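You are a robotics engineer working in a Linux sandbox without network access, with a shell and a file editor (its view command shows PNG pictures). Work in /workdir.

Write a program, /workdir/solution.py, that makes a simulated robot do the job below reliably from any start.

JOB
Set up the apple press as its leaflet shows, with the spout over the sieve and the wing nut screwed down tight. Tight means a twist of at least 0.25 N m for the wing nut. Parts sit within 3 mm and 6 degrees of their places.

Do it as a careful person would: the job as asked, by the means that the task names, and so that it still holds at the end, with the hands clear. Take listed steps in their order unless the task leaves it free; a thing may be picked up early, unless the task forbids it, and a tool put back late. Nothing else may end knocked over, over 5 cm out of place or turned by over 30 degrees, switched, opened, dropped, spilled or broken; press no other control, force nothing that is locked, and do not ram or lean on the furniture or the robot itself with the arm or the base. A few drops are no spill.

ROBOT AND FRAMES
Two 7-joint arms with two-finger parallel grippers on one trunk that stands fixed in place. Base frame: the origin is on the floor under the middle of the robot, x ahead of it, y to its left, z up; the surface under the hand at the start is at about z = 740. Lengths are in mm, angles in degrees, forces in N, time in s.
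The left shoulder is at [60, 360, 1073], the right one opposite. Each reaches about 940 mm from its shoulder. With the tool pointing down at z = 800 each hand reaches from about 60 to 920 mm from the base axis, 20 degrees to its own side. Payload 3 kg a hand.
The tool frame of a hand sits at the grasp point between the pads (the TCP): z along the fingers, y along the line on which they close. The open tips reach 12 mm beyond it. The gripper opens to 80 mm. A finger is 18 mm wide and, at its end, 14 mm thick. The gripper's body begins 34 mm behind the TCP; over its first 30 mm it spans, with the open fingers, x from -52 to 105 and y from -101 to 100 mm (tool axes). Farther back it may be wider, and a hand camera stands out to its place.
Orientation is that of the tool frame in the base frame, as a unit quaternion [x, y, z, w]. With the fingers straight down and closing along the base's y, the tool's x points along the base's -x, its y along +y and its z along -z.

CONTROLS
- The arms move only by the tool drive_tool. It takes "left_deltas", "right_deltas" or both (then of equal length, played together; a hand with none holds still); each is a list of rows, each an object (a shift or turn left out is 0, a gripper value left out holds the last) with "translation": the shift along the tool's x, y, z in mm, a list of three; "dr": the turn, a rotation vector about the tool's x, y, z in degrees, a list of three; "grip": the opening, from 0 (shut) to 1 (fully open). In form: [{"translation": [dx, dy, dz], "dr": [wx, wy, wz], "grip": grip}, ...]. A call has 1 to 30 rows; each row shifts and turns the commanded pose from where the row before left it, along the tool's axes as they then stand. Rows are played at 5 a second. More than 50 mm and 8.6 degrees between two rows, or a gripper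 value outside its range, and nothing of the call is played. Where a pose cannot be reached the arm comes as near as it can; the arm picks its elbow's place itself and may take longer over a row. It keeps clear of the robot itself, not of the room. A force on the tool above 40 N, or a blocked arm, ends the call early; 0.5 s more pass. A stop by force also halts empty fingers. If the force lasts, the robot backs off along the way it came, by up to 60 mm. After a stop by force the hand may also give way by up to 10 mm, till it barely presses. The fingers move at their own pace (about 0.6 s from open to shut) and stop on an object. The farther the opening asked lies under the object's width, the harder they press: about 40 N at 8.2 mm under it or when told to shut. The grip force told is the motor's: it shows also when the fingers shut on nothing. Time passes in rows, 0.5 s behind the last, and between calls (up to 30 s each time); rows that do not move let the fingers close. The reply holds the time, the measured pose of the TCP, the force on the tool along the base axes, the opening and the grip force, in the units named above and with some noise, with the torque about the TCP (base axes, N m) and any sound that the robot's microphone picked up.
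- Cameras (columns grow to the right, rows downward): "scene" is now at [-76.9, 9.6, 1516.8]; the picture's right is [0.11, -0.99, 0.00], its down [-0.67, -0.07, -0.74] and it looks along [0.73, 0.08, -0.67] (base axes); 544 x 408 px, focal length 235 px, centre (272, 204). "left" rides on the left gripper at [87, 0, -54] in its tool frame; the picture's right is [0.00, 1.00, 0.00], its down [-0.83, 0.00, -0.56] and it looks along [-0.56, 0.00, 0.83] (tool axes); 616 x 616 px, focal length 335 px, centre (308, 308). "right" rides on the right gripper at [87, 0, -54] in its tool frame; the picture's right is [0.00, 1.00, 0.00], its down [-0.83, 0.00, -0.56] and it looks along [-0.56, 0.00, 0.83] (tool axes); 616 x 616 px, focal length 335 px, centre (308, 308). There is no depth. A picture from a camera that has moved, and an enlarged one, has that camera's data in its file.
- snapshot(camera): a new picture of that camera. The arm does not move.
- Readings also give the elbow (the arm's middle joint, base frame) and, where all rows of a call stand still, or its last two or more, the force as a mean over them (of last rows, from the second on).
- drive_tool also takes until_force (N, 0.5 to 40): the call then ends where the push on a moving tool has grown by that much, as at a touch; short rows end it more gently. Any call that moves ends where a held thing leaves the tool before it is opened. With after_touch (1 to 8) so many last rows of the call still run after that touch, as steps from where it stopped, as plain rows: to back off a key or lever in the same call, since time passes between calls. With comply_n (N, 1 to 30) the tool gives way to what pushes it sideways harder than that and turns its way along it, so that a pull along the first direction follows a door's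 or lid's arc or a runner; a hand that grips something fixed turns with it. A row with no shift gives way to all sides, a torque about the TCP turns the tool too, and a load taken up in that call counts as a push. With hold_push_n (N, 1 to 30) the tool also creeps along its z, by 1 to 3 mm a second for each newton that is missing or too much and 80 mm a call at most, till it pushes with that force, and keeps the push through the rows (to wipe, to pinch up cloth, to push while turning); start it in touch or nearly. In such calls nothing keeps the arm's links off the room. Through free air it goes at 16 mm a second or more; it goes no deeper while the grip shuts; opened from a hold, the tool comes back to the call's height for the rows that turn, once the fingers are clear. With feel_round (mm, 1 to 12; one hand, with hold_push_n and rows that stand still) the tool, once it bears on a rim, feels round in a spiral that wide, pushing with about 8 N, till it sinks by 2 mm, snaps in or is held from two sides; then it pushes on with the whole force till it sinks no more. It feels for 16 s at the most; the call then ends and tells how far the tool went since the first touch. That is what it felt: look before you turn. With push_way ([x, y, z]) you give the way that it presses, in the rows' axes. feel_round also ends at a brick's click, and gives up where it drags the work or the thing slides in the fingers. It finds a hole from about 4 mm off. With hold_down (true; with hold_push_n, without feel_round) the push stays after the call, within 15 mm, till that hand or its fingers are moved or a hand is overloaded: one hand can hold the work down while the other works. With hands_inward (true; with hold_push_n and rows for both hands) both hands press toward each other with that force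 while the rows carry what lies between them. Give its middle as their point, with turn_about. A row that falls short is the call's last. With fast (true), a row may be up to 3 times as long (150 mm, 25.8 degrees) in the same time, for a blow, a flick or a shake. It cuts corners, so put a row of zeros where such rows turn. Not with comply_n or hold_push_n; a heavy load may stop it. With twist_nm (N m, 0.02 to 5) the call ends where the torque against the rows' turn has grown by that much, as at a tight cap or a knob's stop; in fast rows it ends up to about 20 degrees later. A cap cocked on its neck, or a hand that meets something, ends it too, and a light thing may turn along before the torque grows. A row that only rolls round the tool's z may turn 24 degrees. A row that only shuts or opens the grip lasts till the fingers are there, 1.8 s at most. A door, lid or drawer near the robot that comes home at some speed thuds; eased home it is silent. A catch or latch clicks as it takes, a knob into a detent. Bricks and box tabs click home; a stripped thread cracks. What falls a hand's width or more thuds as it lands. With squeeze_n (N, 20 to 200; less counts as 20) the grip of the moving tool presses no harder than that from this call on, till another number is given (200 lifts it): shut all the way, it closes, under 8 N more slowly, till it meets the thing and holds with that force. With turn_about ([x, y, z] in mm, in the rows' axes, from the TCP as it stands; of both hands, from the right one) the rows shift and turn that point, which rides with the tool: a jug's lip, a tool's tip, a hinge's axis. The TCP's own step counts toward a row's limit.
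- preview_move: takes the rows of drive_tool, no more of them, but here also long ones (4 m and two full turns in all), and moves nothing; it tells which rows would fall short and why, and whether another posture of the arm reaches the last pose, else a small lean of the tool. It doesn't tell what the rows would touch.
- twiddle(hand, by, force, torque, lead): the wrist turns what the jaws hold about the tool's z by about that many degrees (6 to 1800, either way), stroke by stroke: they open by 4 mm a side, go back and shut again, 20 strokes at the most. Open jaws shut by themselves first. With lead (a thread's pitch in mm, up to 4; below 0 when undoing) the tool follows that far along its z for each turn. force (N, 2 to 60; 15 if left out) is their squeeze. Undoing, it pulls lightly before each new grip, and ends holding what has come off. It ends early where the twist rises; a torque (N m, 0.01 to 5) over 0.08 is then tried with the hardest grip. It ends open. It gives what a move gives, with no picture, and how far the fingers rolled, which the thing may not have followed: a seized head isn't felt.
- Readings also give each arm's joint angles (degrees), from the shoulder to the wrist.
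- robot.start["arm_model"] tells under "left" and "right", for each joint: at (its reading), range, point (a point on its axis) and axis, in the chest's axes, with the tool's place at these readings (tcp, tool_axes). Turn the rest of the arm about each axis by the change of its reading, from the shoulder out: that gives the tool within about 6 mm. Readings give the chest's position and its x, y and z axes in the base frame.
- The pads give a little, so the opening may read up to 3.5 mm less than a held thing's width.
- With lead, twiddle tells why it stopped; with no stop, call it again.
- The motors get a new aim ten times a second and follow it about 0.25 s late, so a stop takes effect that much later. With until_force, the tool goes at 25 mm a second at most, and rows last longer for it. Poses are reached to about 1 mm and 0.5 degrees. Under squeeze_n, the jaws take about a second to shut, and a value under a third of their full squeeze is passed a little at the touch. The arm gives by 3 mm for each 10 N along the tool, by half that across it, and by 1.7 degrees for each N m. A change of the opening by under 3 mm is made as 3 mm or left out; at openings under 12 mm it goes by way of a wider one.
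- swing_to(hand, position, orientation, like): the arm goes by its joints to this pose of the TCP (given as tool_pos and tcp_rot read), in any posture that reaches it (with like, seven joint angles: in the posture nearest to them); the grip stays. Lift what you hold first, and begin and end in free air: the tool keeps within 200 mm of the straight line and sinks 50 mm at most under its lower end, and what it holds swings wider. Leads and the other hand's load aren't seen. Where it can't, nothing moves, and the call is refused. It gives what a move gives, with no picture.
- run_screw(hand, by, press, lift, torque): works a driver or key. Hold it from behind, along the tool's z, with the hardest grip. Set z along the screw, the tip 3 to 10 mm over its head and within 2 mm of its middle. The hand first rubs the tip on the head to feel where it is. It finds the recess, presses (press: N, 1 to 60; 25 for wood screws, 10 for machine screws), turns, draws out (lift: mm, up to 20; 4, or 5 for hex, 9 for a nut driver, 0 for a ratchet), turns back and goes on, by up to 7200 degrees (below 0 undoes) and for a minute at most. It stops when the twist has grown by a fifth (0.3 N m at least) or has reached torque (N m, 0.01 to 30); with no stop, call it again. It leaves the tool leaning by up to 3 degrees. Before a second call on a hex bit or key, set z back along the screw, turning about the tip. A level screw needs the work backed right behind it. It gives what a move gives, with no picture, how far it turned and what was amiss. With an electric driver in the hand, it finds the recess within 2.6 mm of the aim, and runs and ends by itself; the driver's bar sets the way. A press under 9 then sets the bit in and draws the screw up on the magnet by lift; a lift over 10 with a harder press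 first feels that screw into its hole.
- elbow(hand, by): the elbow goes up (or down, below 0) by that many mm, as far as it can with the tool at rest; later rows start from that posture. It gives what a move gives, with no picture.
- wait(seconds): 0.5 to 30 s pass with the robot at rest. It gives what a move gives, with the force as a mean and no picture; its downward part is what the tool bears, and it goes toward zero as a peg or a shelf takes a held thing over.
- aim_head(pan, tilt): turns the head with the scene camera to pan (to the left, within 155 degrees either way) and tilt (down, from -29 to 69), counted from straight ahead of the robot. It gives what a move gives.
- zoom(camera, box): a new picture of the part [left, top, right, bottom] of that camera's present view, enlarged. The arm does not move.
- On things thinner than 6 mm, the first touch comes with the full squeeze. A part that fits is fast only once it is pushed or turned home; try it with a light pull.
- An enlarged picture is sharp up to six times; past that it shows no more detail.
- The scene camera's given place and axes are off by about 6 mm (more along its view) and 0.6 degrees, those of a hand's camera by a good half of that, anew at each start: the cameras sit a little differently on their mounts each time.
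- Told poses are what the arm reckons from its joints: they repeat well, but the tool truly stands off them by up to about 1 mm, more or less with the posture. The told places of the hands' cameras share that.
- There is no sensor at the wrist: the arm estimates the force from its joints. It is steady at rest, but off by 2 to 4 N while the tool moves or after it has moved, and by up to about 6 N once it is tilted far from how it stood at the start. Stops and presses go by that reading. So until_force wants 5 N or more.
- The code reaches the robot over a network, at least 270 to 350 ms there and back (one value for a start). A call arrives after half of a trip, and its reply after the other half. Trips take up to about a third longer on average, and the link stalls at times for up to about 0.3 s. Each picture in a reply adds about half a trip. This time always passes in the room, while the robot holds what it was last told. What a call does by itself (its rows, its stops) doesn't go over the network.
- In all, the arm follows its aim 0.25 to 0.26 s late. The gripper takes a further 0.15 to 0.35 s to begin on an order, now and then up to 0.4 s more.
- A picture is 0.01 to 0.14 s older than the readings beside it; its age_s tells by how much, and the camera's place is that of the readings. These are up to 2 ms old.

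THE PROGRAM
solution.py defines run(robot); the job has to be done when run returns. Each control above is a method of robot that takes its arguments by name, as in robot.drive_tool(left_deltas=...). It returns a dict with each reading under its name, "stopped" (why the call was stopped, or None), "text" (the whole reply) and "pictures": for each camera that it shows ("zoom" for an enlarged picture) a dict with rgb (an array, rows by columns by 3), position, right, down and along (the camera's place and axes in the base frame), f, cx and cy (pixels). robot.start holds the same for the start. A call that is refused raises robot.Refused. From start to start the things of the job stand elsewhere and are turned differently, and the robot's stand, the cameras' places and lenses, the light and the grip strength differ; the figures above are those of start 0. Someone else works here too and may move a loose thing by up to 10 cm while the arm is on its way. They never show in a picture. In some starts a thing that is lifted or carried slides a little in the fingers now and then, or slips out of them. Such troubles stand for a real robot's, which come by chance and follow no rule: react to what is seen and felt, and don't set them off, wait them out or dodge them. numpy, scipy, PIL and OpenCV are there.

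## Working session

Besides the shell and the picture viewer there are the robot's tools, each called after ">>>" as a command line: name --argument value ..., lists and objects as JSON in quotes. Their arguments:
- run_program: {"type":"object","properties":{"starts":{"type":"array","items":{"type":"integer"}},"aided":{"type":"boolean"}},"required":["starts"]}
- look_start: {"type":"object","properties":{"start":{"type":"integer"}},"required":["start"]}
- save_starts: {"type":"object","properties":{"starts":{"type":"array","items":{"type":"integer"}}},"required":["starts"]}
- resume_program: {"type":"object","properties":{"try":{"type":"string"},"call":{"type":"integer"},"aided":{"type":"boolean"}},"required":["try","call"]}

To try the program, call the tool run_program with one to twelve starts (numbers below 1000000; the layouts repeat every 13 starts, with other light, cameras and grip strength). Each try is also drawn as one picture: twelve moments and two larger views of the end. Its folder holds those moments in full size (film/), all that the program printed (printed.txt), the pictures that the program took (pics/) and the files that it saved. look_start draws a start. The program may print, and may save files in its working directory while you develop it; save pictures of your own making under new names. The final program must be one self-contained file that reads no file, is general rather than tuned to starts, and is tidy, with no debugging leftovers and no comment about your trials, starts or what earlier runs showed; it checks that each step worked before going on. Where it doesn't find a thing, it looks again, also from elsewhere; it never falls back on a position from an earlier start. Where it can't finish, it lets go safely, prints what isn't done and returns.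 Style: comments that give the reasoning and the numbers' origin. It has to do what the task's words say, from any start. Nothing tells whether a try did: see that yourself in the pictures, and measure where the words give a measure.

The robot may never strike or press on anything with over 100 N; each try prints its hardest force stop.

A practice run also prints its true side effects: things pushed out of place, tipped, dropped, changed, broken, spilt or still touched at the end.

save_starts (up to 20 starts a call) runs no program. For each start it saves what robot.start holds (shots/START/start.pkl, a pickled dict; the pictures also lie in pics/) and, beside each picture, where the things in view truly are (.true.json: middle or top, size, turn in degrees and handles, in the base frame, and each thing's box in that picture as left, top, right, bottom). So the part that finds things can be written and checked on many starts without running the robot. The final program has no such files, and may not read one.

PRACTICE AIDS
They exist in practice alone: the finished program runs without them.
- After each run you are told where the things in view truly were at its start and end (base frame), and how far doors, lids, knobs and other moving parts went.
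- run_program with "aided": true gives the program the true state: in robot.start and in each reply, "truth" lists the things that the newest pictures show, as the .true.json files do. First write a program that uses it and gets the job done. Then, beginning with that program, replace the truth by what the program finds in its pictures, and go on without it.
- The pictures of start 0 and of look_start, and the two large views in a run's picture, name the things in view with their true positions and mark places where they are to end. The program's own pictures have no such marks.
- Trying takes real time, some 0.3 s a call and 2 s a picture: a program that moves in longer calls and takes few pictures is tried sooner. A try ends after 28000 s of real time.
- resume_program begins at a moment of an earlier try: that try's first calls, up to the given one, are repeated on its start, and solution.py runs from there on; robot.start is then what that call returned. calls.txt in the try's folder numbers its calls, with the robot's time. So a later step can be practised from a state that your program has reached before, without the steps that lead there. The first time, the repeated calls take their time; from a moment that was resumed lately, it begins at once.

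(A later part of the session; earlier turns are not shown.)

```bash
cd /workdir && cat src/e_arm.py src/f_plan.py
```

```text
# ======================================================================================
# The arms.
# ======================================================================================
DOWN = pose_of([-EX, EY, -EZ])  # the tool with its fingers straight down, closing along y
CAMERA = pose_of([EY, (-0.8269, 0, -0.5624), (-0.5624, 0, 0.8269)], (86.6, 0, -53.5))  # as told, in the tool's frame
FULL_OPENING = 80.0


def hand_boxes(opening):
    """The gripper as boxes (low and high corner) in the tool's frame: the task's figures, refined by pictures."""
    boxes = [((-19, -101, -50), (19, 101, -34)), ((-25, -101, -75), (25, 101, -50)),  # the body, wider farther back
             ((-31, -101, -108), (31, 101, -75)), ((-53, -17, -87), (-18, 17, -46)),  # and the box on its side
             ((74, -14, -86), (110, 14, -49)), ((18, -7, -86), (74, 7, -56))]  # the camera and its stalk
    for sign in (1, -1):  # each finger: its end, and the root that slants outward
        for half_width, inner, outer, z0, z1 in ((8.75, 0, 14, -6, 12), (10.5, 1, 20, -20, -6), (10.5, 1, 26, -34, -20)):
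            y0, y1 = sorted((sign * (opening / 2 + inner), sign * (opening / 2 + outer)))
            boxes.append(((-half_width, y0, z0), (half_width, y1, z1)))
    return np.array(boxes, float)


def hand_view(picture, tool, mount, opening):
    """The view of a hand camera.  Its own fingers and the body's lower end hide a part of it."""
    boxes = hand_boxes(opening)[[0, 6, 7, 8, 9, 10, 11]] + [[-0.8], [0.8]]
    return View(picture, tool @ mount, [apply(tool, grid(*box.T)) for box in boxes])


class Chain:
    """An arm's joints, for many postures at once."""

    def __init__(self, model, chest):
        self.told = np.array(model["at"], float)
        self.low, self.high = np.array(model["range"], float).T
        self.points = apply(chest, model["point"])
        self.axes = unit(np.array(model["axis"]) @ chest[:3, :3].T)
        self.tool = chest @ pose_of(model["tool_axes"], model["tcp"])

    def forward(self, q):
        """Each joint's point and axis, and the tool's pose."""
        angles = np.radians(q - self.told)[:, :, None, None]
        T, points, axes = np.tile(SAME, (len(q), 1, 1)), [], []
        for k, (point, axis) in enumerate(zip(self.points, self.axes)):
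            points.append(T[:, :3, :3] @ point + T[:, :3, 3])
            axes.append(T[:, :3, :3] @ axis)
            K = np.array([[0, -axis[2], axis[1]], [axis[2], 0, -axis[0]], [-axis[1], axis[0], 0]])
            joint = np.tile(SAME, (len(q), 1, 1))
            joint[:, :3, :3] += np.sin(angles[:, k]) * K + (1 - np.cos(angles[:, k])) * (K @ K)
            joint[:, :3, 3] = point - joint[:, :3, :3] @ point
            T = T @ joint
        return np.stack(points, 1), np.stack(axes, 1), T @ self.tool

    def solve(self, poses, q, rounds):
        """Damped least squares from the postures q on, with a weak pull toward the elbow standing up.
        The last joint is left unbounded.  Returns the postures and how far (mm) each still falls short."""
        lever = 250.0  # mm that weigh as much as a radian
        for _ in range(rounds + 1):
            points, axes, tool = self.forward(q)
            error = np.c_[(poses - tool)[:, :3, 3] / lever, np.radians(rotvec_of(poses @ inv(tool)))]
            J = np.concatenate([np.cross(axes, tool[:, None, :3, 3] - points) / lever, axes], 2)
            pull = -np.radians(q) * (0, 0, 0.1, 0, 0.05, 0, 0)
            rest = error - np.einsum("nji,nj->ni", J, pull)
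            step = pull + (J @ np.linalg.solve(J.transpose(0, 2, 1) @ J + 1e-3 * np.eye(6), rest[..., None]))[..., 0]
            q = q + np.degrees(step * np.minimum(1, 0.4 / np.maximum(np.abs(step).max(1, keepdims=True), 1e-9)))
            q[:, :6] = np.clip(q[:, :6], self.low[:6] + 3, self.high[:6] - 3)
        return q, norm(error) * lever

    def postures(self, poses):
        """The posture that the robot will about take at each pose, and how strained it is (inf: out of reach)."""
        def heading_of(v):
            return np.degrees(np.arctan2(v[..., 1], v[..., 0]))

        # The search starts from the told posture, swung toward the pose and rolled like it.
        q = np.tile(self.told, (len(poses), 1))
        swing = heading_of(poses[:, :3, 3] - self.points[0]) - heading_of(self.tool[:3, 3] - self.points[0])
        q[:, 0] += swing * np.sign(self.axes[0, 2])
        quaternion = Rotation.from_matrix((poses @ inv(self.tool))[:, :3, :3]).as_quat()
        q[:, 6] += (2 * np.degrees(np.arctan2(quaternion[:, 2], quaternion[:, 3])) - swing) * np.sign(self.axes[6, 2])
        q, short = self.solve(poses, q, 22)
        middle = (self.low[6] + self.high[6]) / 2
        q[:, 6] = wrap(q[:, 6] - middle) + middle
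        room = np.minimum(q - self.low, self.high - q)
        room[:, 3] = np.minimum(room[:, 3], q[:, 3] - 27)  # at 27 degrees the elbow is straight
        strain = (np.maximum(0, 1 - room / 40) ** 2).sum(1) * 2 + (q[:, 4] / 120) ** 2 + ((q[:, 6] - middle) / 400) ** 2
        return q, np.where((short < 1.5) & (room.min(1) > 6) & (room[:, 6] > 12), strain, np.inf)


class Trouble(Exception):
    """Something is not as planned: look again and plan anew."""


class Link:
    """The robot, with its latest readings."""

    def __init__(self, robot):
        self.robot = robot
        self.readings = dict(robot.start)

    def call(self, control, **arguments):
        reply = getattr(self.robot, control)(**arguments)
        self.readings.update(reply)
        return reply


class Arm:
    def __init__(self, link, side):
        self.link, self.side = link, side
        self.sign = 1 if side == "left" else -1
        start = link.robot.start
        self.chain = Chain(start["arm_model"][side], pose_of(start["chest axes"], start["chest position"]))
        self.shoulder = self.chain.points[0]
        self.home = shift(450, self.sign * 400, 1110) @ DOWN  # above all things, and out of the other arm's way
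        self.mount, self.offset = CAMERA, np.zeros(3)  # the camera on the hand; its told place against the tool's
        self.stand = None  # the stand's pose as this arm reckons it
        self.held = self.grasp = self.grip = None  # the thing in the hand, how it was taken, its pose in the tool's frame

    def reading(self, name):
        return np.array(self.link.readings[f"{self.side}_{name}"], float)

    @property
    def pose(self):
        return pose_of(Rotation.from_quat(self.reading("tcp_rot")).as_matrix().T, self.reading("tool_pos"))

    @property
    def opening(self):
        return float(self.reading("opening"))

    @property
    def holding(self):
        """Whether the thing is still between the fingers.  The pads give by up to 3.5 mm."""
        return self.opening > max(self.grasp.width - 6, 0.8)

    @property
    def free_roll(self):
        """How far the last joint lets the hand turn clockwise and back, with 14 degrees to spare."""
        q7 = self.reading("joint angles")[6]
        room = self.chain.high[6] - q7 - 14, q7 - self.chain.low[6] - 14
        return room if self.chain.axes[6] @ self.chain.tool[:3, 2] > 0 else room[::-1]

    def spheres(self, q):
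        """The arm from the gripper's neck to the elbow as balls: their middles for each posture, and their radii.
        The forearm's bar and the wrist's lobe stand out toward the robot's middle."""
        points, axes, tool = self.chain.forward(q)
        neck = [(0, 0, -150), (0, 0, -200), (0, 0, -245), (55, 0, -125), (-55, 0, -125)]
        wrist, back, inward = points[:, 4], self.sign * axes[:, 4], -self.sign * axes[:, 5]
        forearm = [(0, 0), (0, 75), (60, 85), (120, 80), (170, 10), (240, 0), (310, 0)]
        middles = [tool[:, :3, :3] @ p + tool[:, :3, 3] for p in neck]
        middles += [wrist + a * back + b * inward for a, b in forearm] + [points[:, 3]]
        return np.stack(middles, 1), np.array([48, 48, 48, 28, 28, 60, 58, 42, 42, 62, 62, 62, 78])

    def drive(self, poses, speed=45.0, spin=8.0, opening=None, rest=0, **options):
        """Goes through the poses, by at most speed mm and spin degrees a row, then stands still for rest rows.
        Returns why the robot stopped early, or None."""
        rows, last = [], self.pose
        for goal in poses:
            start, step = last, difference(goal, last)
            count = int(max(1, np.ceil(norm(step[:3]) / speed), np.ceil(norm(step[3:]) / spin)))
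            for k in range(1, count + 1):
                here = nudged(start, step * k / count)
                delta, last = inv(last) @ here, here
                rows.append({"translation": delta[:3, 3].tolist(), "dr": rotvec_of(delta).tolist()})
        return self.play(rows, opening, rest, **options)

    def raise_elbow(self):
        """Wide turns of the hand let the elbow drift from the posture that the plans reckon with."""
        planned = self.chain.forward(self.chain.postures(self.pose[None])[0])[0][0, 3]
        sunk = planned[2] - self.reading("elbow")[2]
        if sunk > 15:
            self.link.call("elbow", hand=self.side, by=float(sunk))

    def roll(self, angle, spin=24.0, **options):
        """Turns the hand about its own z: clockwise, seen from above."""
        count = int(abs(angle) / spin) + 1
        return self.play([{"dr": [0.0, 0.0, angle / count]} for _ in range(count)], **options)

    def play(self, rows, opening=None, rest=0, **options):
        rows = rows + [{"translation": [0.0, 0.0, 0.0]} for _ in range(rest)]
        if opening is not None:
            rows[0]["grip"] = float(np.clip(opening / FULL_OPENING, 0, 1))
        for first in range(0, len(rows), 30):  # a call takes 30 rows
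            stopped = self.link.call("drive_tool", **{f"{self.side}_deltas": rows[first:first + 30]}, **options)["stopped"]
            if self.held and not self.holding:
                raise Trouble(f"a {self.held.kind.name} slipped out of the fingers")
            if stopped:
                return stopped
        return None


# ======================================================================================
# Grasps, the leaflet's steps, and the choice of hand, grasp and route.
# ======================================================================================
Grasp = namedtuple("Grasp", "pose width gap cost")  # the tool in the part's frame; gap: air beside each finger


def pinch(x, y, tips, angle, lean, width, cost=0.0, gap=5.0, floor=3.0):
    """A grasp from above with the pads' middle over (x, y) and the fingertips at the height `tips`, but their
    corners not under `floor`.  The camera is toward `angle`, and the hand leans away from it."""
    T = turn((angle - 180) * EZ) @ turn(lean * EY) @ DOWN
    tips = max(tips, floor + 8.75 * abs(T[2, 0]))  # a finger is 17.5 wide and reaches 12 beyond the TCP
    T[:3, 3] = x - 3 * T[0, 2], y - 3 * T[1, 2], tips - 12 * T[2, 2]
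    return Grasp(T, width, gap, cost + (lean / 60) ** 2)


def opening_for(grasp):
    return min(grasp.width + 2 * grasp.gap, FULL_OPENING)


def grasps_of(kind):
    """The ways to hold a part.  Beside the spindle only some leave room for the gripper's body (202 long, 38 thick):
    the planner finds out which.  Costly ones hold less well and serve to bring a part within reach."""
    leans, both = (-40, -30, -15, 0, 15, 25, 35, 45), (0, 180)
    if kind is BEAKER:
        return [pinch(0, 0, 35, 0, lean, 56) for lean in leans]
    if kind is SIEVE:  # by the collar, above the beaker's rim
        return [pinch(0, 0, 19.5, 0, lean, 58) for lean in leans]
    if kind is PLATE:
        return [pinch(0, 0, 0, 0, lean, 30, floor=9) for lean in leans]
    if kind is CAGE:  # by the wall; the body has to lean past the spindle and still clear the rim
        return [pinch(58.8, side * -2, 69, side * 90, lean, 8, gap=7) for side in (1, -1) for lean in (42, 48)]
    if kind is PAN:  # by the spout, or by the rim between the lugs
        return ([pinch(89, 0, 0, angle, lean, 24, floor=2.5) for angle in both for lean in leans] +
                [pinch(*arc(75.3, at, at, 1)[0], 0, at + side, lean, 3.3, 2.0, gap=6, floor=6)
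                 for at in (70, 90, 110, 160, 180, 200, 250, 270, 290) for side in (90, -90) for lean in (0, 25, 45)])
    if kind is BAG:  # from the flat side to the round one, or else by a tip, with one finger in the notch
        return ([pinch(x, 25.7, 56, angle, lean, 48, 0.01 * abs(x)) for x in (-27, -23, 23, 27) for angle in both for lean in leans] +
                [pinch(x, y, 54, side * 90, side * lean, 41.5, 3.0, gap=3.9)
                 for x in (-31.7, 31.7) for side in (1, -1) for lean, y in ((15, -5), (28, -5.5), (42, -6))])
    if kind is BOARD:  # by the batten, across or end to end
        return ([pinch(x, 29.25, 0, angle, lean, 16, 0.01 * abs(x), floor=16.5)
                 for x in (-24, 0, 24) for angle in both for lean in leans] +
                [pinch(0, 29.25, 0, angle, lean, 68, 0.2, floor=16.5) for angle in (90, -90) for lean in leans])
    if kind is BLOCK:
        return [pinch(x, 0, 0, 0, lean, 20, 0.01 * abs(x), gap=4.5) for x in (-32, -26, 0, 26, 32) for lean in leans]
    # The nut lies on its side.  A wing is taken from its sloping lower edge to the corner opposite (19.4 degrees
    # off the axis), which leaves the hole free.
    lying = [pinch(side * 30.7, 7.15, 6.5, angle + side * 19.4, lean, 27) for side in (1, -1) for angle in both for lean in leans]
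    return [grasp._replace(pose=inv(NUT.rest) @ grasp.pose) for grasp in lying]


def spare_grasps_of(kind):
    """Grasps from all sides, for a part that has fallen over."""
    def all_round(point, axis, width, gap=4.0):
        closing = pose_of([np.roll(axis, -1), axis, np.roll(axis, 1)], point)
        return [Grasp(closing @ turn(angle * EY) @ shift(z=-3), width, gap, 1.0) for angle in range(0, 360, 15)]

    lines = {
        BEAKER.name: [((0, 0, z), EY, 56) for z in (15, 25, 35)],
        SIEVE.name: [((0, 0, 22), EY, 58), ((0, 0, 8), EY, 47)],
        PAN.name: [((89, 0, z), EY, 24) for z in (7, 15)],
        CAGE.name: [((58.8, 0, z), EX, 8) for z in (6, 74)],
        BAG.name: [((x, 25.7, z), EY, 48) for x in (-25, 25) for z in (14, 36, 58)] +
                  [((x, y, 36), EZ, 72) for x, y in ((-33, 16), (0, 36), (33, 16))],
        BOARD.name: [((x, 25, 7), EY, 48) for x in (-25, 25)] + [((x, 10, 7), EZ, 14) for x in (-40, 40)] +
                    [((x, 29.25, 25), EY, 16) for x in (-24, 24)],
        BLOCK.name: [((x, 0, 10), axis, 20) for x in (0, 32) for axis in (EY, EZ)],
        PLATE.name: [((0, 0, 2.5), EY, 76, 2.0), ((0, 0, 14), EY, 30), ((28, 0, 3), EZ, 6)],
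        NUT.name: [((0, 0, z), EY, 30) for z in (12, 22)] + [((x, 0, 27), EY, 7.2) for x in (-31, 31)],
    }
    return [grasp for line in lines[kind.name] for grasp in all_round(*line)]


def presses_of(kind):
    """The shut fingers just over a low part's top, to drag it from where no grasp reaches."""
    tops = {BLOCK.name: [(0, 0, 20), (32, 0, 20)],
            BOARD.name: [(0, 29.25, 32), (-40, 12, 14), (40, 12, 14), (0, 46, 14)],
            NUT.name: [(0, 0, 30)]}
    leans = [(0, 0), *itertools.product((20, 32, 44), (0, -30, 30)), *itertools.product((20, 32), (-60, 60)), (20, 90), (20, -90)]
    presses = []
    for top, angle, (lean, roll) in itertools.product(tops.get(kind.name, ()), range(0, 360, 15), leans):
        T = turn(angle * EZ) @ turn(lean * EY) @ DOWN @ turn(roll * EZ)
        lowest = np.r_[-np.sign(T[2, :2].round(6)) * (8.75, 14), 12]  # the fingertips' face, edge or corner that touches
        T[:3, 3] = top + 2 * EZ - apply(T, lowest)
        presses.append(Grasp(inv(kind.rest) @ T, 0, 0, (lean / 60) ** 2 + abs(roll) / 60))
    return presses


# The leaflet's steps, part by part.  `place` is in the stand's frame; the heights add up from the parts' sizes.  `entry`
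# is how far above its place a part is still clear of what it has to go into, `over` of everything.  A bag ends 8 below
# the cage's rim, where no finger fits, and so slides the last `drop` by itself.  The nut slips 9 onto the spindle
# before its thread takes.
Step = namedtuple("Step", "kind place entry over drop")
STEPS = (
    Step(BEAKER, shift(RING_X, 0, 18), 11, 70, 0),
    Step(SIEVE, shift(RING_X, 0, 49.7), 23, 55, 0),
    Step(PAN, flat_pose(0, 0, 80, 180), 192, 215, 0),
    Step(CAGE, shift(z=83.3), 25, 212, 0),
    *(Step(BAG, flat_pose(0, 0, 83.3, yaw), 86, 212, 32) for yaw in (90, -90)),
    *(Step(BOARD, flat_pose(0, 0, 155.2, yaw), 20, 140, 0) for yaw in (90, -90)),
    *(Step(BLOCK, shift(0, y, 187.2), 8, 108, 0) for y in (23, -23)),
    *(Step(BLOCK, flat_pose(x, 0, 207.2, 90), 8, 88, 0) for x in (23, -23)),
    Step(PLATE, shift(z=227.2), 44, 68, 0),
    Step(NUT, shift(z=257), 15, 39, 0),
)
LOOK_HEIGHT = 90.0  # from so far above its grasp, the hand's camera has a whole part in view


class Thing:
    def __init__(self, kind, pose=None):
        self.kind, self.pose = kind, pose

    @property
    def points(self):
        return apply(self.pose, self.kind.shape.skin)

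    @property
    def middle(self):
        return apply(self.pose, self.kind.shape.middle)


class Room:
    """What is in the way, as points."""

    def __init__(self, points):
        self.points, self.tree = points, cKDTree(points)

    def around_hand(self, T, opening):
        """The air (mm) around the fingers and around the rest of the gripper."""
        boxes = hand_boxes(opening)
        near = self.points[self.tree.query_ball_point(apply(T, (15, 0, -50)), 175)]
        local = apply(inv(T), near)[:, None]
        air = norm(np.maximum(np.maximum(boxes[:, 0] - local, local - boxes[:, 1]), 0)).min(0, initial=60.0)
        lowest = (boxes * T[2, :3]).min(1).sum(1) + T[2, 3] - TABLE_Z
        air = np.minimum(air, lowest)
        return air[6:].min(), air[:6].min()

    def air_on_way(self, T, opening, lift):
        """The least air around the fingers and the gripper between T and `lift` above it, or None if it is too little."""
        fingers, body = np.inf, np.inf
        for height in [h for h in (0, 12, 30, 55, 85, 120, 160) if h < lift] + [lift]:
            fingers, body = np.minimum((fingers, body), self.around_hand(raised(T, height), opening))
            if fingers < 0.8 or body < 3:
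                return None
        return fingers, body

    def around_arm(self, arm, q):
        middles, radii = arm.spheres(q)
        return (np.minimum(self.tree.query(middles)[0], middles[..., 2] - TABLE_Z) - radii).min(1)

    def around_points(self, points):
        return min(self.tree.query(points, distance_upper_bound=60)[0].min(), points[:, 2].min() - TABLE_Z)


def clear_of(kind, grasps):
    """Those grasps with which the hand can come straight down on a resting part without touching it."""
    rest = raised(kind.rest, TABLE_Z)
    room = Room(apply(rest, kind.shape.skin))
    return [grasp for grasp in grasps if room.air_on_way(rest @ grasp.pose, opening_for(grasp), LOOK_HEIGHT)]


GRASPS = {kind.name: clear_of(kind, grasps_of(kind)) for kind in PARTS}
ALL_GRASPS = {kind.name: GRASPS[kind.name] + spare_grasps_of(kind) for kind in PARTS}
PRESSES = {kind.name: presses_of(kind) for kind in PARTS}


def turns_of(kind, pose):
    """The poses, turned about its own axis, at which a part looks and serves as at this one."""
    if kind is NUT:
        angles = np.arange(0, 360, 15) if np.array_equal(pose[2, :3].round(3), EZ) else [0]
    else:
        angles = np.arange(0, 360, kind.period or 15)
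    return [pose @ turn(angle * EZ) for angle in angles]


def rate_grasps(arm, grasps, poses, lift, room):
    """For each grasp: the least cost of having the hand on a part at one of these poses, and up to `lift` above it
    (inf if it can't be had), and the pose at which that cost is met."""
    tools = np.array(poses)[None] @ np.array([grasp.pose for grasp in grasps])[:, None]
    costs = np.full(tools.shape[:2], np.inf)
    # Low down and leaning by over 60 degrees, the gripper's body would lie on the table.
    likely = tools[..., 2, 2] < np.where(tools[..., 2, 3] < TABLE_Z + 150, -0.49, 0.3)
    likely &= norm(tools[..., :2, 3] - arm.shoulder[:2]) < 930
    if likely.any():
        q, strain = arm.chain.postures(np.concatenate([tools[likely], raised(tools[likely], lift)]))
        low, high = np.split(q, 2)
        air = np.min([room.around_arm(arm, low + wrap(high - low) * part) for part in (0, 0.5, 1)], 0)
        costs[likely] = np.maximum(*np.split(strain, 2)) + np.where(air < 10, np.inf, 2 * np.maximum(0, 1 - air / 50) ** 2)
    best, best_pose = np.full(len(grasps), np.inf), [poses[0]] * len(grasps)
    for i, grasp in enumerate(grasps):
        for j in np.argsort(costs[i]):
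            if costs[i, j] >= best[i]:
                break
            air = room.air_on_way(tools[i, j], opening_for(grasp), lift)
            cost = costs[i, j] + max(0, 1 - air[0] / 3) ** 2 + 2 * max(0, 1 - air[1] / 16) ** 2 if air else np.inf
            if cost < best[i]:
                best[i], best_pose[i] = cost, poses[j]
    return best, best_pose


def sweep(A, B, laps=0, bow=(0.0, 0.0, 0.0)):
    """Poses from A to B, a row apart, off the straight line by `bow` in the middle.
    What turns about the vertical does so the short way round, plus `laps`."""
    quaternion = Rotation.from_matrix((B @ inv(A))[:3, :3]).as_quat()
    twist = wrap(2 * np.degrees(np.arctan2(quaternion[2], quaternion[3]))) + 360 * laps
    swing, move, bow = rotvec_of(turn(-twist * EZ) @ B @ inv(A)), B[:3, 3] - A[:3, 3], np.array(bow)
    count = int(max(np.hypot(twist, norm(swing)) / 7.9, np.hypot(norm(move), np.pi * norm(bow)) / 40)) + 1
    poses = []
    for part in np.arange(1, count + 1) / count:
        T = turn(part * twist * EZ) @ turn(part * swing) @ A
        T[:3, 3] = A[:3, 3] + part * move + np.sin(np.pi * part) * bow
        poses.append(T)
    return poses


def find_route(arm, start, q7, goal, opening, room, load=None):
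    """Poses that take the hand up, across and down to the goal, or None.  `load` are the points of a held part in
    the tool's frame."""
    def air_at(T):
        return min(*room.around_hand(T, opening), np.inf if load is None else room.around_points(apply(T, load)))

    def roomy(T, ends):
        """The way across keeps 22 mm of air, since the arm lags and cuts corners; toward a tighter end, down to 8."""
        return air_at(T) > min(22, *(max(8, air - 1) + 0.15 * norm(difference(T, end) * (1, 1, 1, 2, 2, 2)) for end, air in ends))

    heights = {max(TABLE_Z + z, min(start[2, 3], goal[2, 3])) for z in (0, 95, 130, 190, 260, 330, 400)}
    # A bow toward the shoulder gets round the spindle and keeps a leaning hand within reach; one upward gets over it.
    inward = unit((arm.shoulder - (start + goal)[:3, 3] / 2) * (1, 1, 0))
    aside = unit(np.cross(EZ, goal[:3, 3] - start[:3, 3]))
    bows = [pull * inward + hump * EZ for pull in (0, 130, 260) for hump in (0, 90)] + [by * aside for by in (-160, -80, 80, 160)]
    # Low and short ways come first.
    for height, bow in sorted(itertools.product(heights, bows), key=lambda way: way[0] + 0.6 * norm(way[1]) + way[1][2] / 4):
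        A, B = (raised(T, max(0.0, height - T[2, 3])) for T in (start, goal))
        ends = [(T, air_at(T)) for T in (A, B)]
        for laps in (0, -1, 1) if min(air for _, air in ends) > 8 else ():
            up, across, down = sweep(start, A), sweep(A, B, laps, bow), sweep(B, goal)
            if not all(roomy(T, ends) for T in across) or not all(min(room.around_hand(T, opening)) > 0.5 for T in down):
                continue
            way = up + across + down
            q, strain = arm.chain.postures(np.array(way))
            q[:, 6] = np.unwrap(np.r_[q7, q[:, 6]], period=360)[1:]
            if q[len(up):, 6].min() < arm.chain.low[6] + 6 or q[len(up):, 6].max() > arm.chain.high[6] - 6:
                continue
            smooth = np.abs(np.diff(q, axis=0)).max() < 40
            if smooth and np.isfinite(strain[len(up):]).all() and room.around_arm(arm, q[len(up):]).min() > 5:
                return way
            break
    return None
```

```bash
cd /workdir && sed -n 1,340p src/g_job.py
```

```text
# ======================================================================================
# The job, in three layers: moving and looking, planning, and handling.
# ======================================================================================
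def aim(target, bearing, elevation, distance, flipped=False):
    """The tool's pose at which its camera looks at the target along this bearing, and down by this elevation.
    With the fingers straight down, the camera looks down by 55.8 degrees."""
    if flipped:
        T = turn((bearing + 180) * EZ) @ turn((180 - elevation - 55.8) * EY) @ DOWN
    else:
        T = turn(bearing * EZ) @ turn((elevation - 55.8) * EY) @ DOWN
    camera = T @ CAMERA
    return shift(*(np.array(target) - camera[:3, 2] * distance - camera[:3, 3])) @ T


def table_views(arm):
    """Two looks at the arm's half of the table from the robot's side, and two from straight above its far part."""
    s = arm.sign
    return [aim((700, s * 420, TABLE_Z), 0, 75, 450), aim((700, s * 120, TABLE_Z), -s * 15, 75, 450),
            aim((800, s * 100, TABLE_Z), s * 20, 90, 450, True), aim((830, s * 400, TABLE_Z), s * 20, 90, 450, True)]


Shot = namedtuple("Shot", "picture tool opening")
Move = namedtuple("Move", "cost arm thing grasp source goal")  # source, goal: the part's pose before and after
NUT_SEAT = 247.2  # the plate's top above the table
TOUCH = 7.0  # N; the force reading wanders by up to 4
SEEN = 0.45  # a thing is there if this share of its edges is found


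class Scene:
    """What is known of the table, and the moves that keep it known."""

    def __init__(self, robot):
        self.link = Link(robot)
        self.arms = [Arm(self.link, side) for side in ("left", "right")]
        self.things, self.built = [], []  # built: the parts in their places, in the order of the steps
        self.stand = self.top = None
        self.clutter = np.zeros((1, 3))

    def press(self):
        """The parts of the finished press."""
        return [Thing(step.kind, self.stand.pose @ step.place) for step in STEPS]

    def room(self, without=None, finished=False):
        """What is in the way; if asked, with the finished press."""
        things = self.things + (self.press() if finished else [])
        return Room(np.vstack([self.clutter] + [t.points for t in things if t is not without and t.pose is not None]))

    def known(self):
        return [(t.kind.shape, t.pose) for t in self.things if t.pose is not None]

    def near(self, pose, without=None):
        """The things that may hide something at this pose."""
        return [(t.kind.shape, t.pose) for t in self.things
                if t is not without and t.pose is not None and norm(t.pose[:2, 3] - pose[:2, 3]) < 250]

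    def loose(self):
        return [t for t in self.things if t is not self.stand and t not in self.built]

    def travel(self, arm, goal, opening=None):
        for other in self.arms:
            if other is not arm and norm(difference(other.home, other.pose)) > 10:
                self.follow_route(other, other.home)
        self.follow_route(arm, goal, opening)

    def follow_route(self, arm, goal, opening=None):
        load = apply(arm.grip, arm.held.kind.shape.skin[::4]) if arm.held else None
        way = find_route(arm, arm.pose, arm.reading("joint angles")[6], goal, max(opening or 0, arm.opening),
                         self.room(arm.held), load)
        if way is None:
            raise Trouble(f"the {arm.side} hand has no free way")
        stopped = arm.drive(way, opening=opening, rest=1)
        if stopped:
            raise Trouble(f"the {arm.side} hand was stopped on its way: {stopped}")
        if goal[2, 3] > TABLE_Z + TIP_Z:
            arm.raise_elbow()
        if norm(difference(goal, arm.pose)) > 12:
            raise Trouble(f"the {arm.side} hand fell short")

    def shoot(self, arm, points=None):
        """A picture by the hand's camera, enlarged to these points if there are any."""
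        if points is None:
            picture = self.link.call("snapshot", camera=arm.side)["pictures"][arm.side]
        else:
            lens = self.link.robot.start["pictures"][arm.side]
            local = apply(inv(arm.pose @ arm.mount), points)
            pixels = local[:, :2] / local[:, 2:] * lens["f"] + (lens["cx"], lens["cy"])
            size = len(lens["rgb"])
            side = int(np.clip(np.ptp(pixels, axis=0).max() + 40, size / 4, size))
            left, top = np.clip((pixels.min(0) + pixels.max(0) - side) / 2, 0, size - side).astype(int).tolist()
            picture = self.link.call("zoom", camera=arm.side, box=[left, top, left + side, top + side])["pictures"]["zoom"]
        camera = pose_of([picture["right"], picture["down"], picture["along"]], picture["position"])
        return Shot(picture, camera @ inv(CAMERA), arm.opening)

    @staticmethod
    def view_of(arm, shot):
        return hand_view(shot.picture, shift(*arm.offset) @ shot.tool, arm.mount, shot.opening)

    def look(self, arm):
        return self.view_of(arm, self.shoot(arm))

    def visit(self, arm, poses, points=None):
        """Yields a shot from each of these poses that the hand can get to."""
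        for pose in poses:
            try:
                self.travel(arm, pose)
            except Trouble:
                continue
            if points is not None:
                self.link.call("wait", seconds=0.5)  # an enlarged picture would show the arm still settling
            yield self.shoot(arm, points)

    def survey(self):
        """Finds the stand, calibrates both hand cameras on it, and finds the parts and what else is in the way."""
        for arm in self.arms:
            arm.drive([raised(arm.pose, arm.home[2, 3] - arm.pose[2, 3]), arm.home])
        shots = []
        for aside in (0, -70):
            for arm in self.arms:
                shots += [(arm, shot) for shot in self.visit(arm, shift(aside, aside * arm.sign) @ table_views(arm))]
            views = [self.view_of(*shot) for shot in shots]
            found = detect(STAND, views, table_map(views), [], 1, together=1, rise=5)
            if found:
                break
        else:
            raise Trouble("the stand was not found")
        self.stand = Thing(STAND, flat_pose(*found[0][:2, 3], TABLE_Z, yaw_of(found[0])))
        self.things = [self.stand] + [Thing(kind) for kind in PARTS for _ in range(kind.count)]
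        for arm in self.arms[::-1]:
            self.calibrate(arm, [shot for taker, shot in shots if taker is arm])
        views = [self.view_of(*shot) for shot in shots]
        self.top = table_map(views)
        for kind in PARTS:
            poses = detect(kind, views, self.within_reach(), self.known(), kind.count)
            for thing, pose in zip([t for t in self.things if t.kind is kind], poses):
                thing.pose = pose
        for thing in self.things:
            if thing.pose is None:
                self.search(thing)
        self.clutter = clutter(views, self.top, self.known())

    def calibrate(self, arm, wide_shots):
        """Looks at the stand from four sides.  A camera that is off its told place would see it move."""
        middle = apply(self.stand.pose, (-30, 0, 60))
        poses = [aim(middle, arm.sign * bearing, elevation, distance)
                 for bearing, elevation, distance in ((40, 70, 360), (-20, 56, 380), (-90, 60, 380), (-140, 80, 360))]
        shots, offsets = list(wide_shots), []
        for shot in self.visit(arm, poses, self.stand.points):
            shots.append(shot)
            offsets.append(arm.pose[:3, 3] - shot.tool[:3, 3])
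        arm.offset = np.mean(offsets or [arm.offset], 0)
        arm.mount, arm.stand, share = calibrate([(self.view_of(arm, shot), shift(*arm.offset) @ shot.tool)
                                                 for shot in shots], self.stand.pose)
        if share < 0.5:
            raise Trouble(f"the {arm.side} camera could not be calibrated")
        self.stand.pose = arm.stand

    def within_reach(self):
        """The cells of the table on which a part may lie: the arms reach 940."""
        far = np.min([norm(grid(*AREA) - arm.shoulder[:2]) for arm in self.arms], 0)
        return self.top & (far < 960).reshape(self.top.shape)

    def look_around(self, spot):
        """The nearer arm, and up to four of its views of a spot from different sides."""
        target = np.r_[spot[:2], TABLE_Z + (120 if norm(spot[:2] - self.stand.pose[:2, 3]) < 120 else 30)]
        arm = min(self.arms, key=lambda a: norm(a.shoulder - target))
        bearing = heading(target - arm.shoulder)
        sides = [(-65, 62), (0, 62), (65, 62), (0, 90), (35, 50), (-35, 50), (0, 45)]
        poses = [aim(target, bearing + aside, elevation, 370, elevation == 90) for aside, elevation in sides]
        return arm, [self.view_of(arm, shot) for shot in itertools.islice(self.visit(arm, poses), 4)]

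    def find_at(self, thing, spot, views):
        """Looks for a part in views of a spot: first as it was last seen, then nearly upright, then in any way."""
        last_seen, thing.pose = thing.pose, None
        known = self.known()
        pose, merit = (None, 0.0) if last_seen is None else settle(thing.kind, last_seen, views, known)
        for tilts in ((0, 22.5), np.arange(45, 181, 22.5)):
            if merit < 0.75:
                pose, merit = max((pose, merit), find_fallen(thing.kind, views, spot, known, tilts), key=lambda entry: entry[1])
        thing.pose = pose if merit > SEEN else last_seen
        return merit > SEEN

    def search(self, thing):
        """Looks for a part where it was last seen, then wherever its colour shows.  Returns the arm that saw it."""
        spots, tried = [] if thing.pose is None else [thing.middle], []
        last_seen, thing.pose = thing.pose, None  # it is no longer in the way there
        for wide in (False, True):
            if wide:
                views = [self.view_of(arm, shot) for arm in self.arms for shot in self.visit(arm, table_views(arm))]
                spots = [apply(T, thing.kind.shape.middle) for T in
                         likely_places(thing.kind, views, self.within_reach(), self.known(), 3)] + [self.stand.middle]
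            for spot in spots:
                if all(norm((spot - other)[:2]) > 60 for other in tried):
                    tried.append(spot)
                    arm, views = self.look_around(spot)
                    thing.pose = None if wide else last_seen
                    if len(views) > 1 and self.find_at(thing, spot, views):
                        return arm
                    thing.pose = None
        raise Trouble(f"a {thing.kind.name} was not found")


class Planner(Scene):
    """Chooses hands, grasps and moves.  A cost of 1 is about that of a strained posture or a narrow gap."""

    def __init__(self, robot):
        super().__init__(robot)
        self.mishaps = Counter()  # by arm and grasp

    @contextmanager
    def supposing(self, things):
        """Lets plans be made as if only these things were there."""
        real, self.things = self.things, things
        try:
            yield
        finally:
            self.things = real

    def over_stand(self, thing):
        """Whether a loose part lies where the press is built."""
        local = apply(inv(self.stand.pose), thing.points)
        return ((local[:, 2] > 17) & ((norm(local[:, :2]) < 85) | (norm(local[:, :2] - (RING_X, 0)) < 45))).any()

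    def lift_for(self, thing):
        """How far a part has to go straight up: over the spindle's tip, if it lies on the press."""
        if norm((thing.middle - self.stand.pose[:3, 3])[:2]) > 70:
            return LOOK_HEIGHT
        return max(LOOK_HEIGHT, TABLE_Z + TIP_Z + 25 - thing.points[:, 2].min())

    def rate(self, arm, thing, grasps, poses, lift, room):
        """Moves that have the hand on a thing at the best of these poses, one for each grasp."""
        return [Move(cost + 0.4 * self.mishaps[arm, id(grasp)] ** 2, arm, thing, grasp, T, T)
                for grasp, cost, T in zip(grasps, *rate_grasps(arm, grasps, poses, lift, room))]

    def departures(self, arm, thing, table=GRASPS):
        return self.rate(arm, thing, table[thing.kind.name], turns_of(thing.kind, thing.pose), self.lift_for(thing), self.room())

    def arrivals(self, arm, thing, step, grasps):
        pose = raised(arm.stand @ step.place, step.drop)
        return self.rate(arm, thing, grasps, turns_of(thing.kind, pose), step.over - step.drop, self.room(thing))

    @staticmethod
    def joined(starts, ends):
        """The moves from each start to the end with the same grasp."""
        return [a._replace(cost=a.cost + b.cost + a.grasp.cost, goal=b.goal) for a, b in zip(starts, ends)]

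    @staticmethod
    def cheapest(moves):
        return min((m for m in moves if m and np.isfinite(m.cost)), key=lambda m: m.cost, default=None)

    @staticmethod
    def best_few(moves, number=5):
        return sorted((m for m in moves if np.isfinite(m.cost)), key=lambda m: m.cost + m.grasp.cost)[:number]

    def free_spots(self, thing, arms, elsewhere):
        """Places on the table with room for a thing, the handiest for these arms first."""
        radius = norm((thing.kind.shape.skin - thing.kind.shape.middle)[:, :2]).max()
        cells = grid(*AREA)
        air = cKDTree(self.room(None if elsewhere else thing, finished=True).points[:, :2]).query(cells)[0] - radius
        inside = ndimage.distance_transform_edt(np.pad(self.top, 1))[1:-1, 1:-1].ravel() * CELL - radius
        # A hand works best about 600 from its shoulder, and with air around the thing.
        cost = sum(np.abs(norm(cells - arm.shoulder[:2]) - 600) for arm in arms) + 3 * np.maximum(0, 70 - air)
        cost[(air < 14) | (inside < 15)] = np.inf
        spots = []
        while len(spots) < 4 and np.isfinite(cost.min()):
            spots.append(cells[cost.argmin()])
            cost[norm(cells - spots[-1]) < 90] = np.inf
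        return spots

    @staticmethod
    def landings(kind, attitude, spots):
        """The poses in which a thing, held in this attitude and turned about the vertical, touches the table at the spots."""
        down = shift(*-apply(attitude, kind.shape.middle)[:2], -apply(attitude, kind.shape.skin)[:, 2].min()) @ attitude
        return [flat_pose(*spot, TABLE_Z, yaw) @ down for spot in spots for yaw in range(0, 360, 30)]

    def plan_detour(self, starts, ends):
        """The cheapest move to a spot on the table from which the part can be brought to one of the ends."""
        moves = []
        for first, second in itertools.product(self.arms, self.arms):
            before, after = (self.best_few([m for m in some if m.arm is arm]) for some, arm in ((starts, first), (ends, second)))
            if not before or not after:
                continue
            thing = before[0].thing
            before, room = [m for m in before if m.thing is thing], self.room(thing)
            least = sum(m[0].cost + m[0].grasp.cost for m in (before, after))
            for pose in self.landings(thing.kind, thing.kind.rest, self.free_spots(thing, (first, second), False)):
                if moves and self.cheapest(moves).cost < least + 1.0:
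                    break
                there = self.cheapest(self.joined(before, self.rate(first, thing, [m.grasp for m in before], [pose], LOOK_HEIGHT, room)))
                on = there and self.cheapest(self.joined(
                    self.rate(second, thing, [m.grasp for m in after], turns_of(thing.kind, pose), LOOK_HEIGHT, room), after))
                if on:
                    moves.append(there._replace(cost=there.cost + on.cost))
        return self.cheapest(moves)

    def plan_landing(self, start):
        """The move on from this start to a free spot.  What the hand can't turn upright it sets down as near to that
        as it can: the thing then tips the rest of the way, or at least lies better for the next try."""
        arm, thing, kind = start.arm, start.thing, start.thing.kind
        spots, room = self.free_spots(thing, [arm], True), self.room(thing)
        closing = unit((start.source @ start.grasp.pose)[:3, 1] * (1, 1, 0))
        tipped = [turn(angle * axis) @ start.source for axis in (closing, np.cross(EZ, closing)) for angle in span(120, 10)]
        tipped = [T for T in tipped if lean_of(kind, T) < lean_of(kind, start.source) - 25]
        for attitude in [kind.rest] + sorted(tipped, key=lambda T: lean_of(kind, T)) if spots else ():
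            ends = self.rate(arm, thing, [start.grasp], self.landings(kind, attitude, spots), LOOK_HEIGHT, room)
            move = self.cheapest(self.joined([start], ends))
            if move:
                return move._replace(cost=move.cost + lean_of(kind, attitude) / 10)
        return None

    def plan_drag(self, thing):
        """The cheapest straight drag after which a hand can take the thing."""
        moves, room, finished = [], self.room(thing), self.room(thing, finished=True)
        points, grasps = thing.points[::5], GRASPS[thing.kind.name]
        for arm in self.arms if PRESSES[thing.kind.name] and lean_of(thing.kind, thing.pose) < 10 else ():
            starts = self.best_few(self.departures(arm, thing, PRESSES))
            for length, angle in itertools.product((50, 100, 150), span(75, 25)) if starts else ():
                pull = apply(turn(angle * EZ), unit((arm.shoulder - thing.middle) * (1, 1, 0)) * length)
                if min(room.tree.query(points + pull * part)[0].min() for part in np.linspace(0.1, 1, 10)) < 8:
                    continue
                move = next((m for m in starts if all(
                    self.cheapest(self.rate(arm, thing, [m.grasp], [shift(*pull * part) @ m.source], LOOK_HEIGHT, room))
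                    for part in (0.33, 0.67, 1))), None)
                if move:
                    goal = shift(*pull) @ move.source
                    after = min(m.cost + m.grasp.cost for m in self.rate(arm, thing, grasps, turns_of(thing.kind, goal), LOOK_HEIGHT, finished))
                    moves.append(move._replace(cost=move.cost + min(after, 20) + length / 100, goal=goal))
        return self.cheapest(moves)

    def plan_aside(self, thing):
        """The cheapest move of a thing to somewhere handier, by any means."""
        table = GRASPS if lean_of(thing.kind, thing.pose) < 10 else ALL_GRASPS
        starts = [m for arm in self.arms for m in self.best_few(self.departures(arm, thing, table), 16)]
        return self.cheapest(map(self.plan_landing, starts)) or self.plan_drag(thing)

    def plan_clearing(self, thing):
        """A move that takes a neighbour out of the way to a thing."""
        for other in sorted(self.loose(), key=lambda t: norm(t.middle - thing.middle))[1:5]:
            with self.supposing([t for t in self.things if t is not other]):
                helps = self.plan_aside(thing)
            move = helps and self.plan_aside(other)
```

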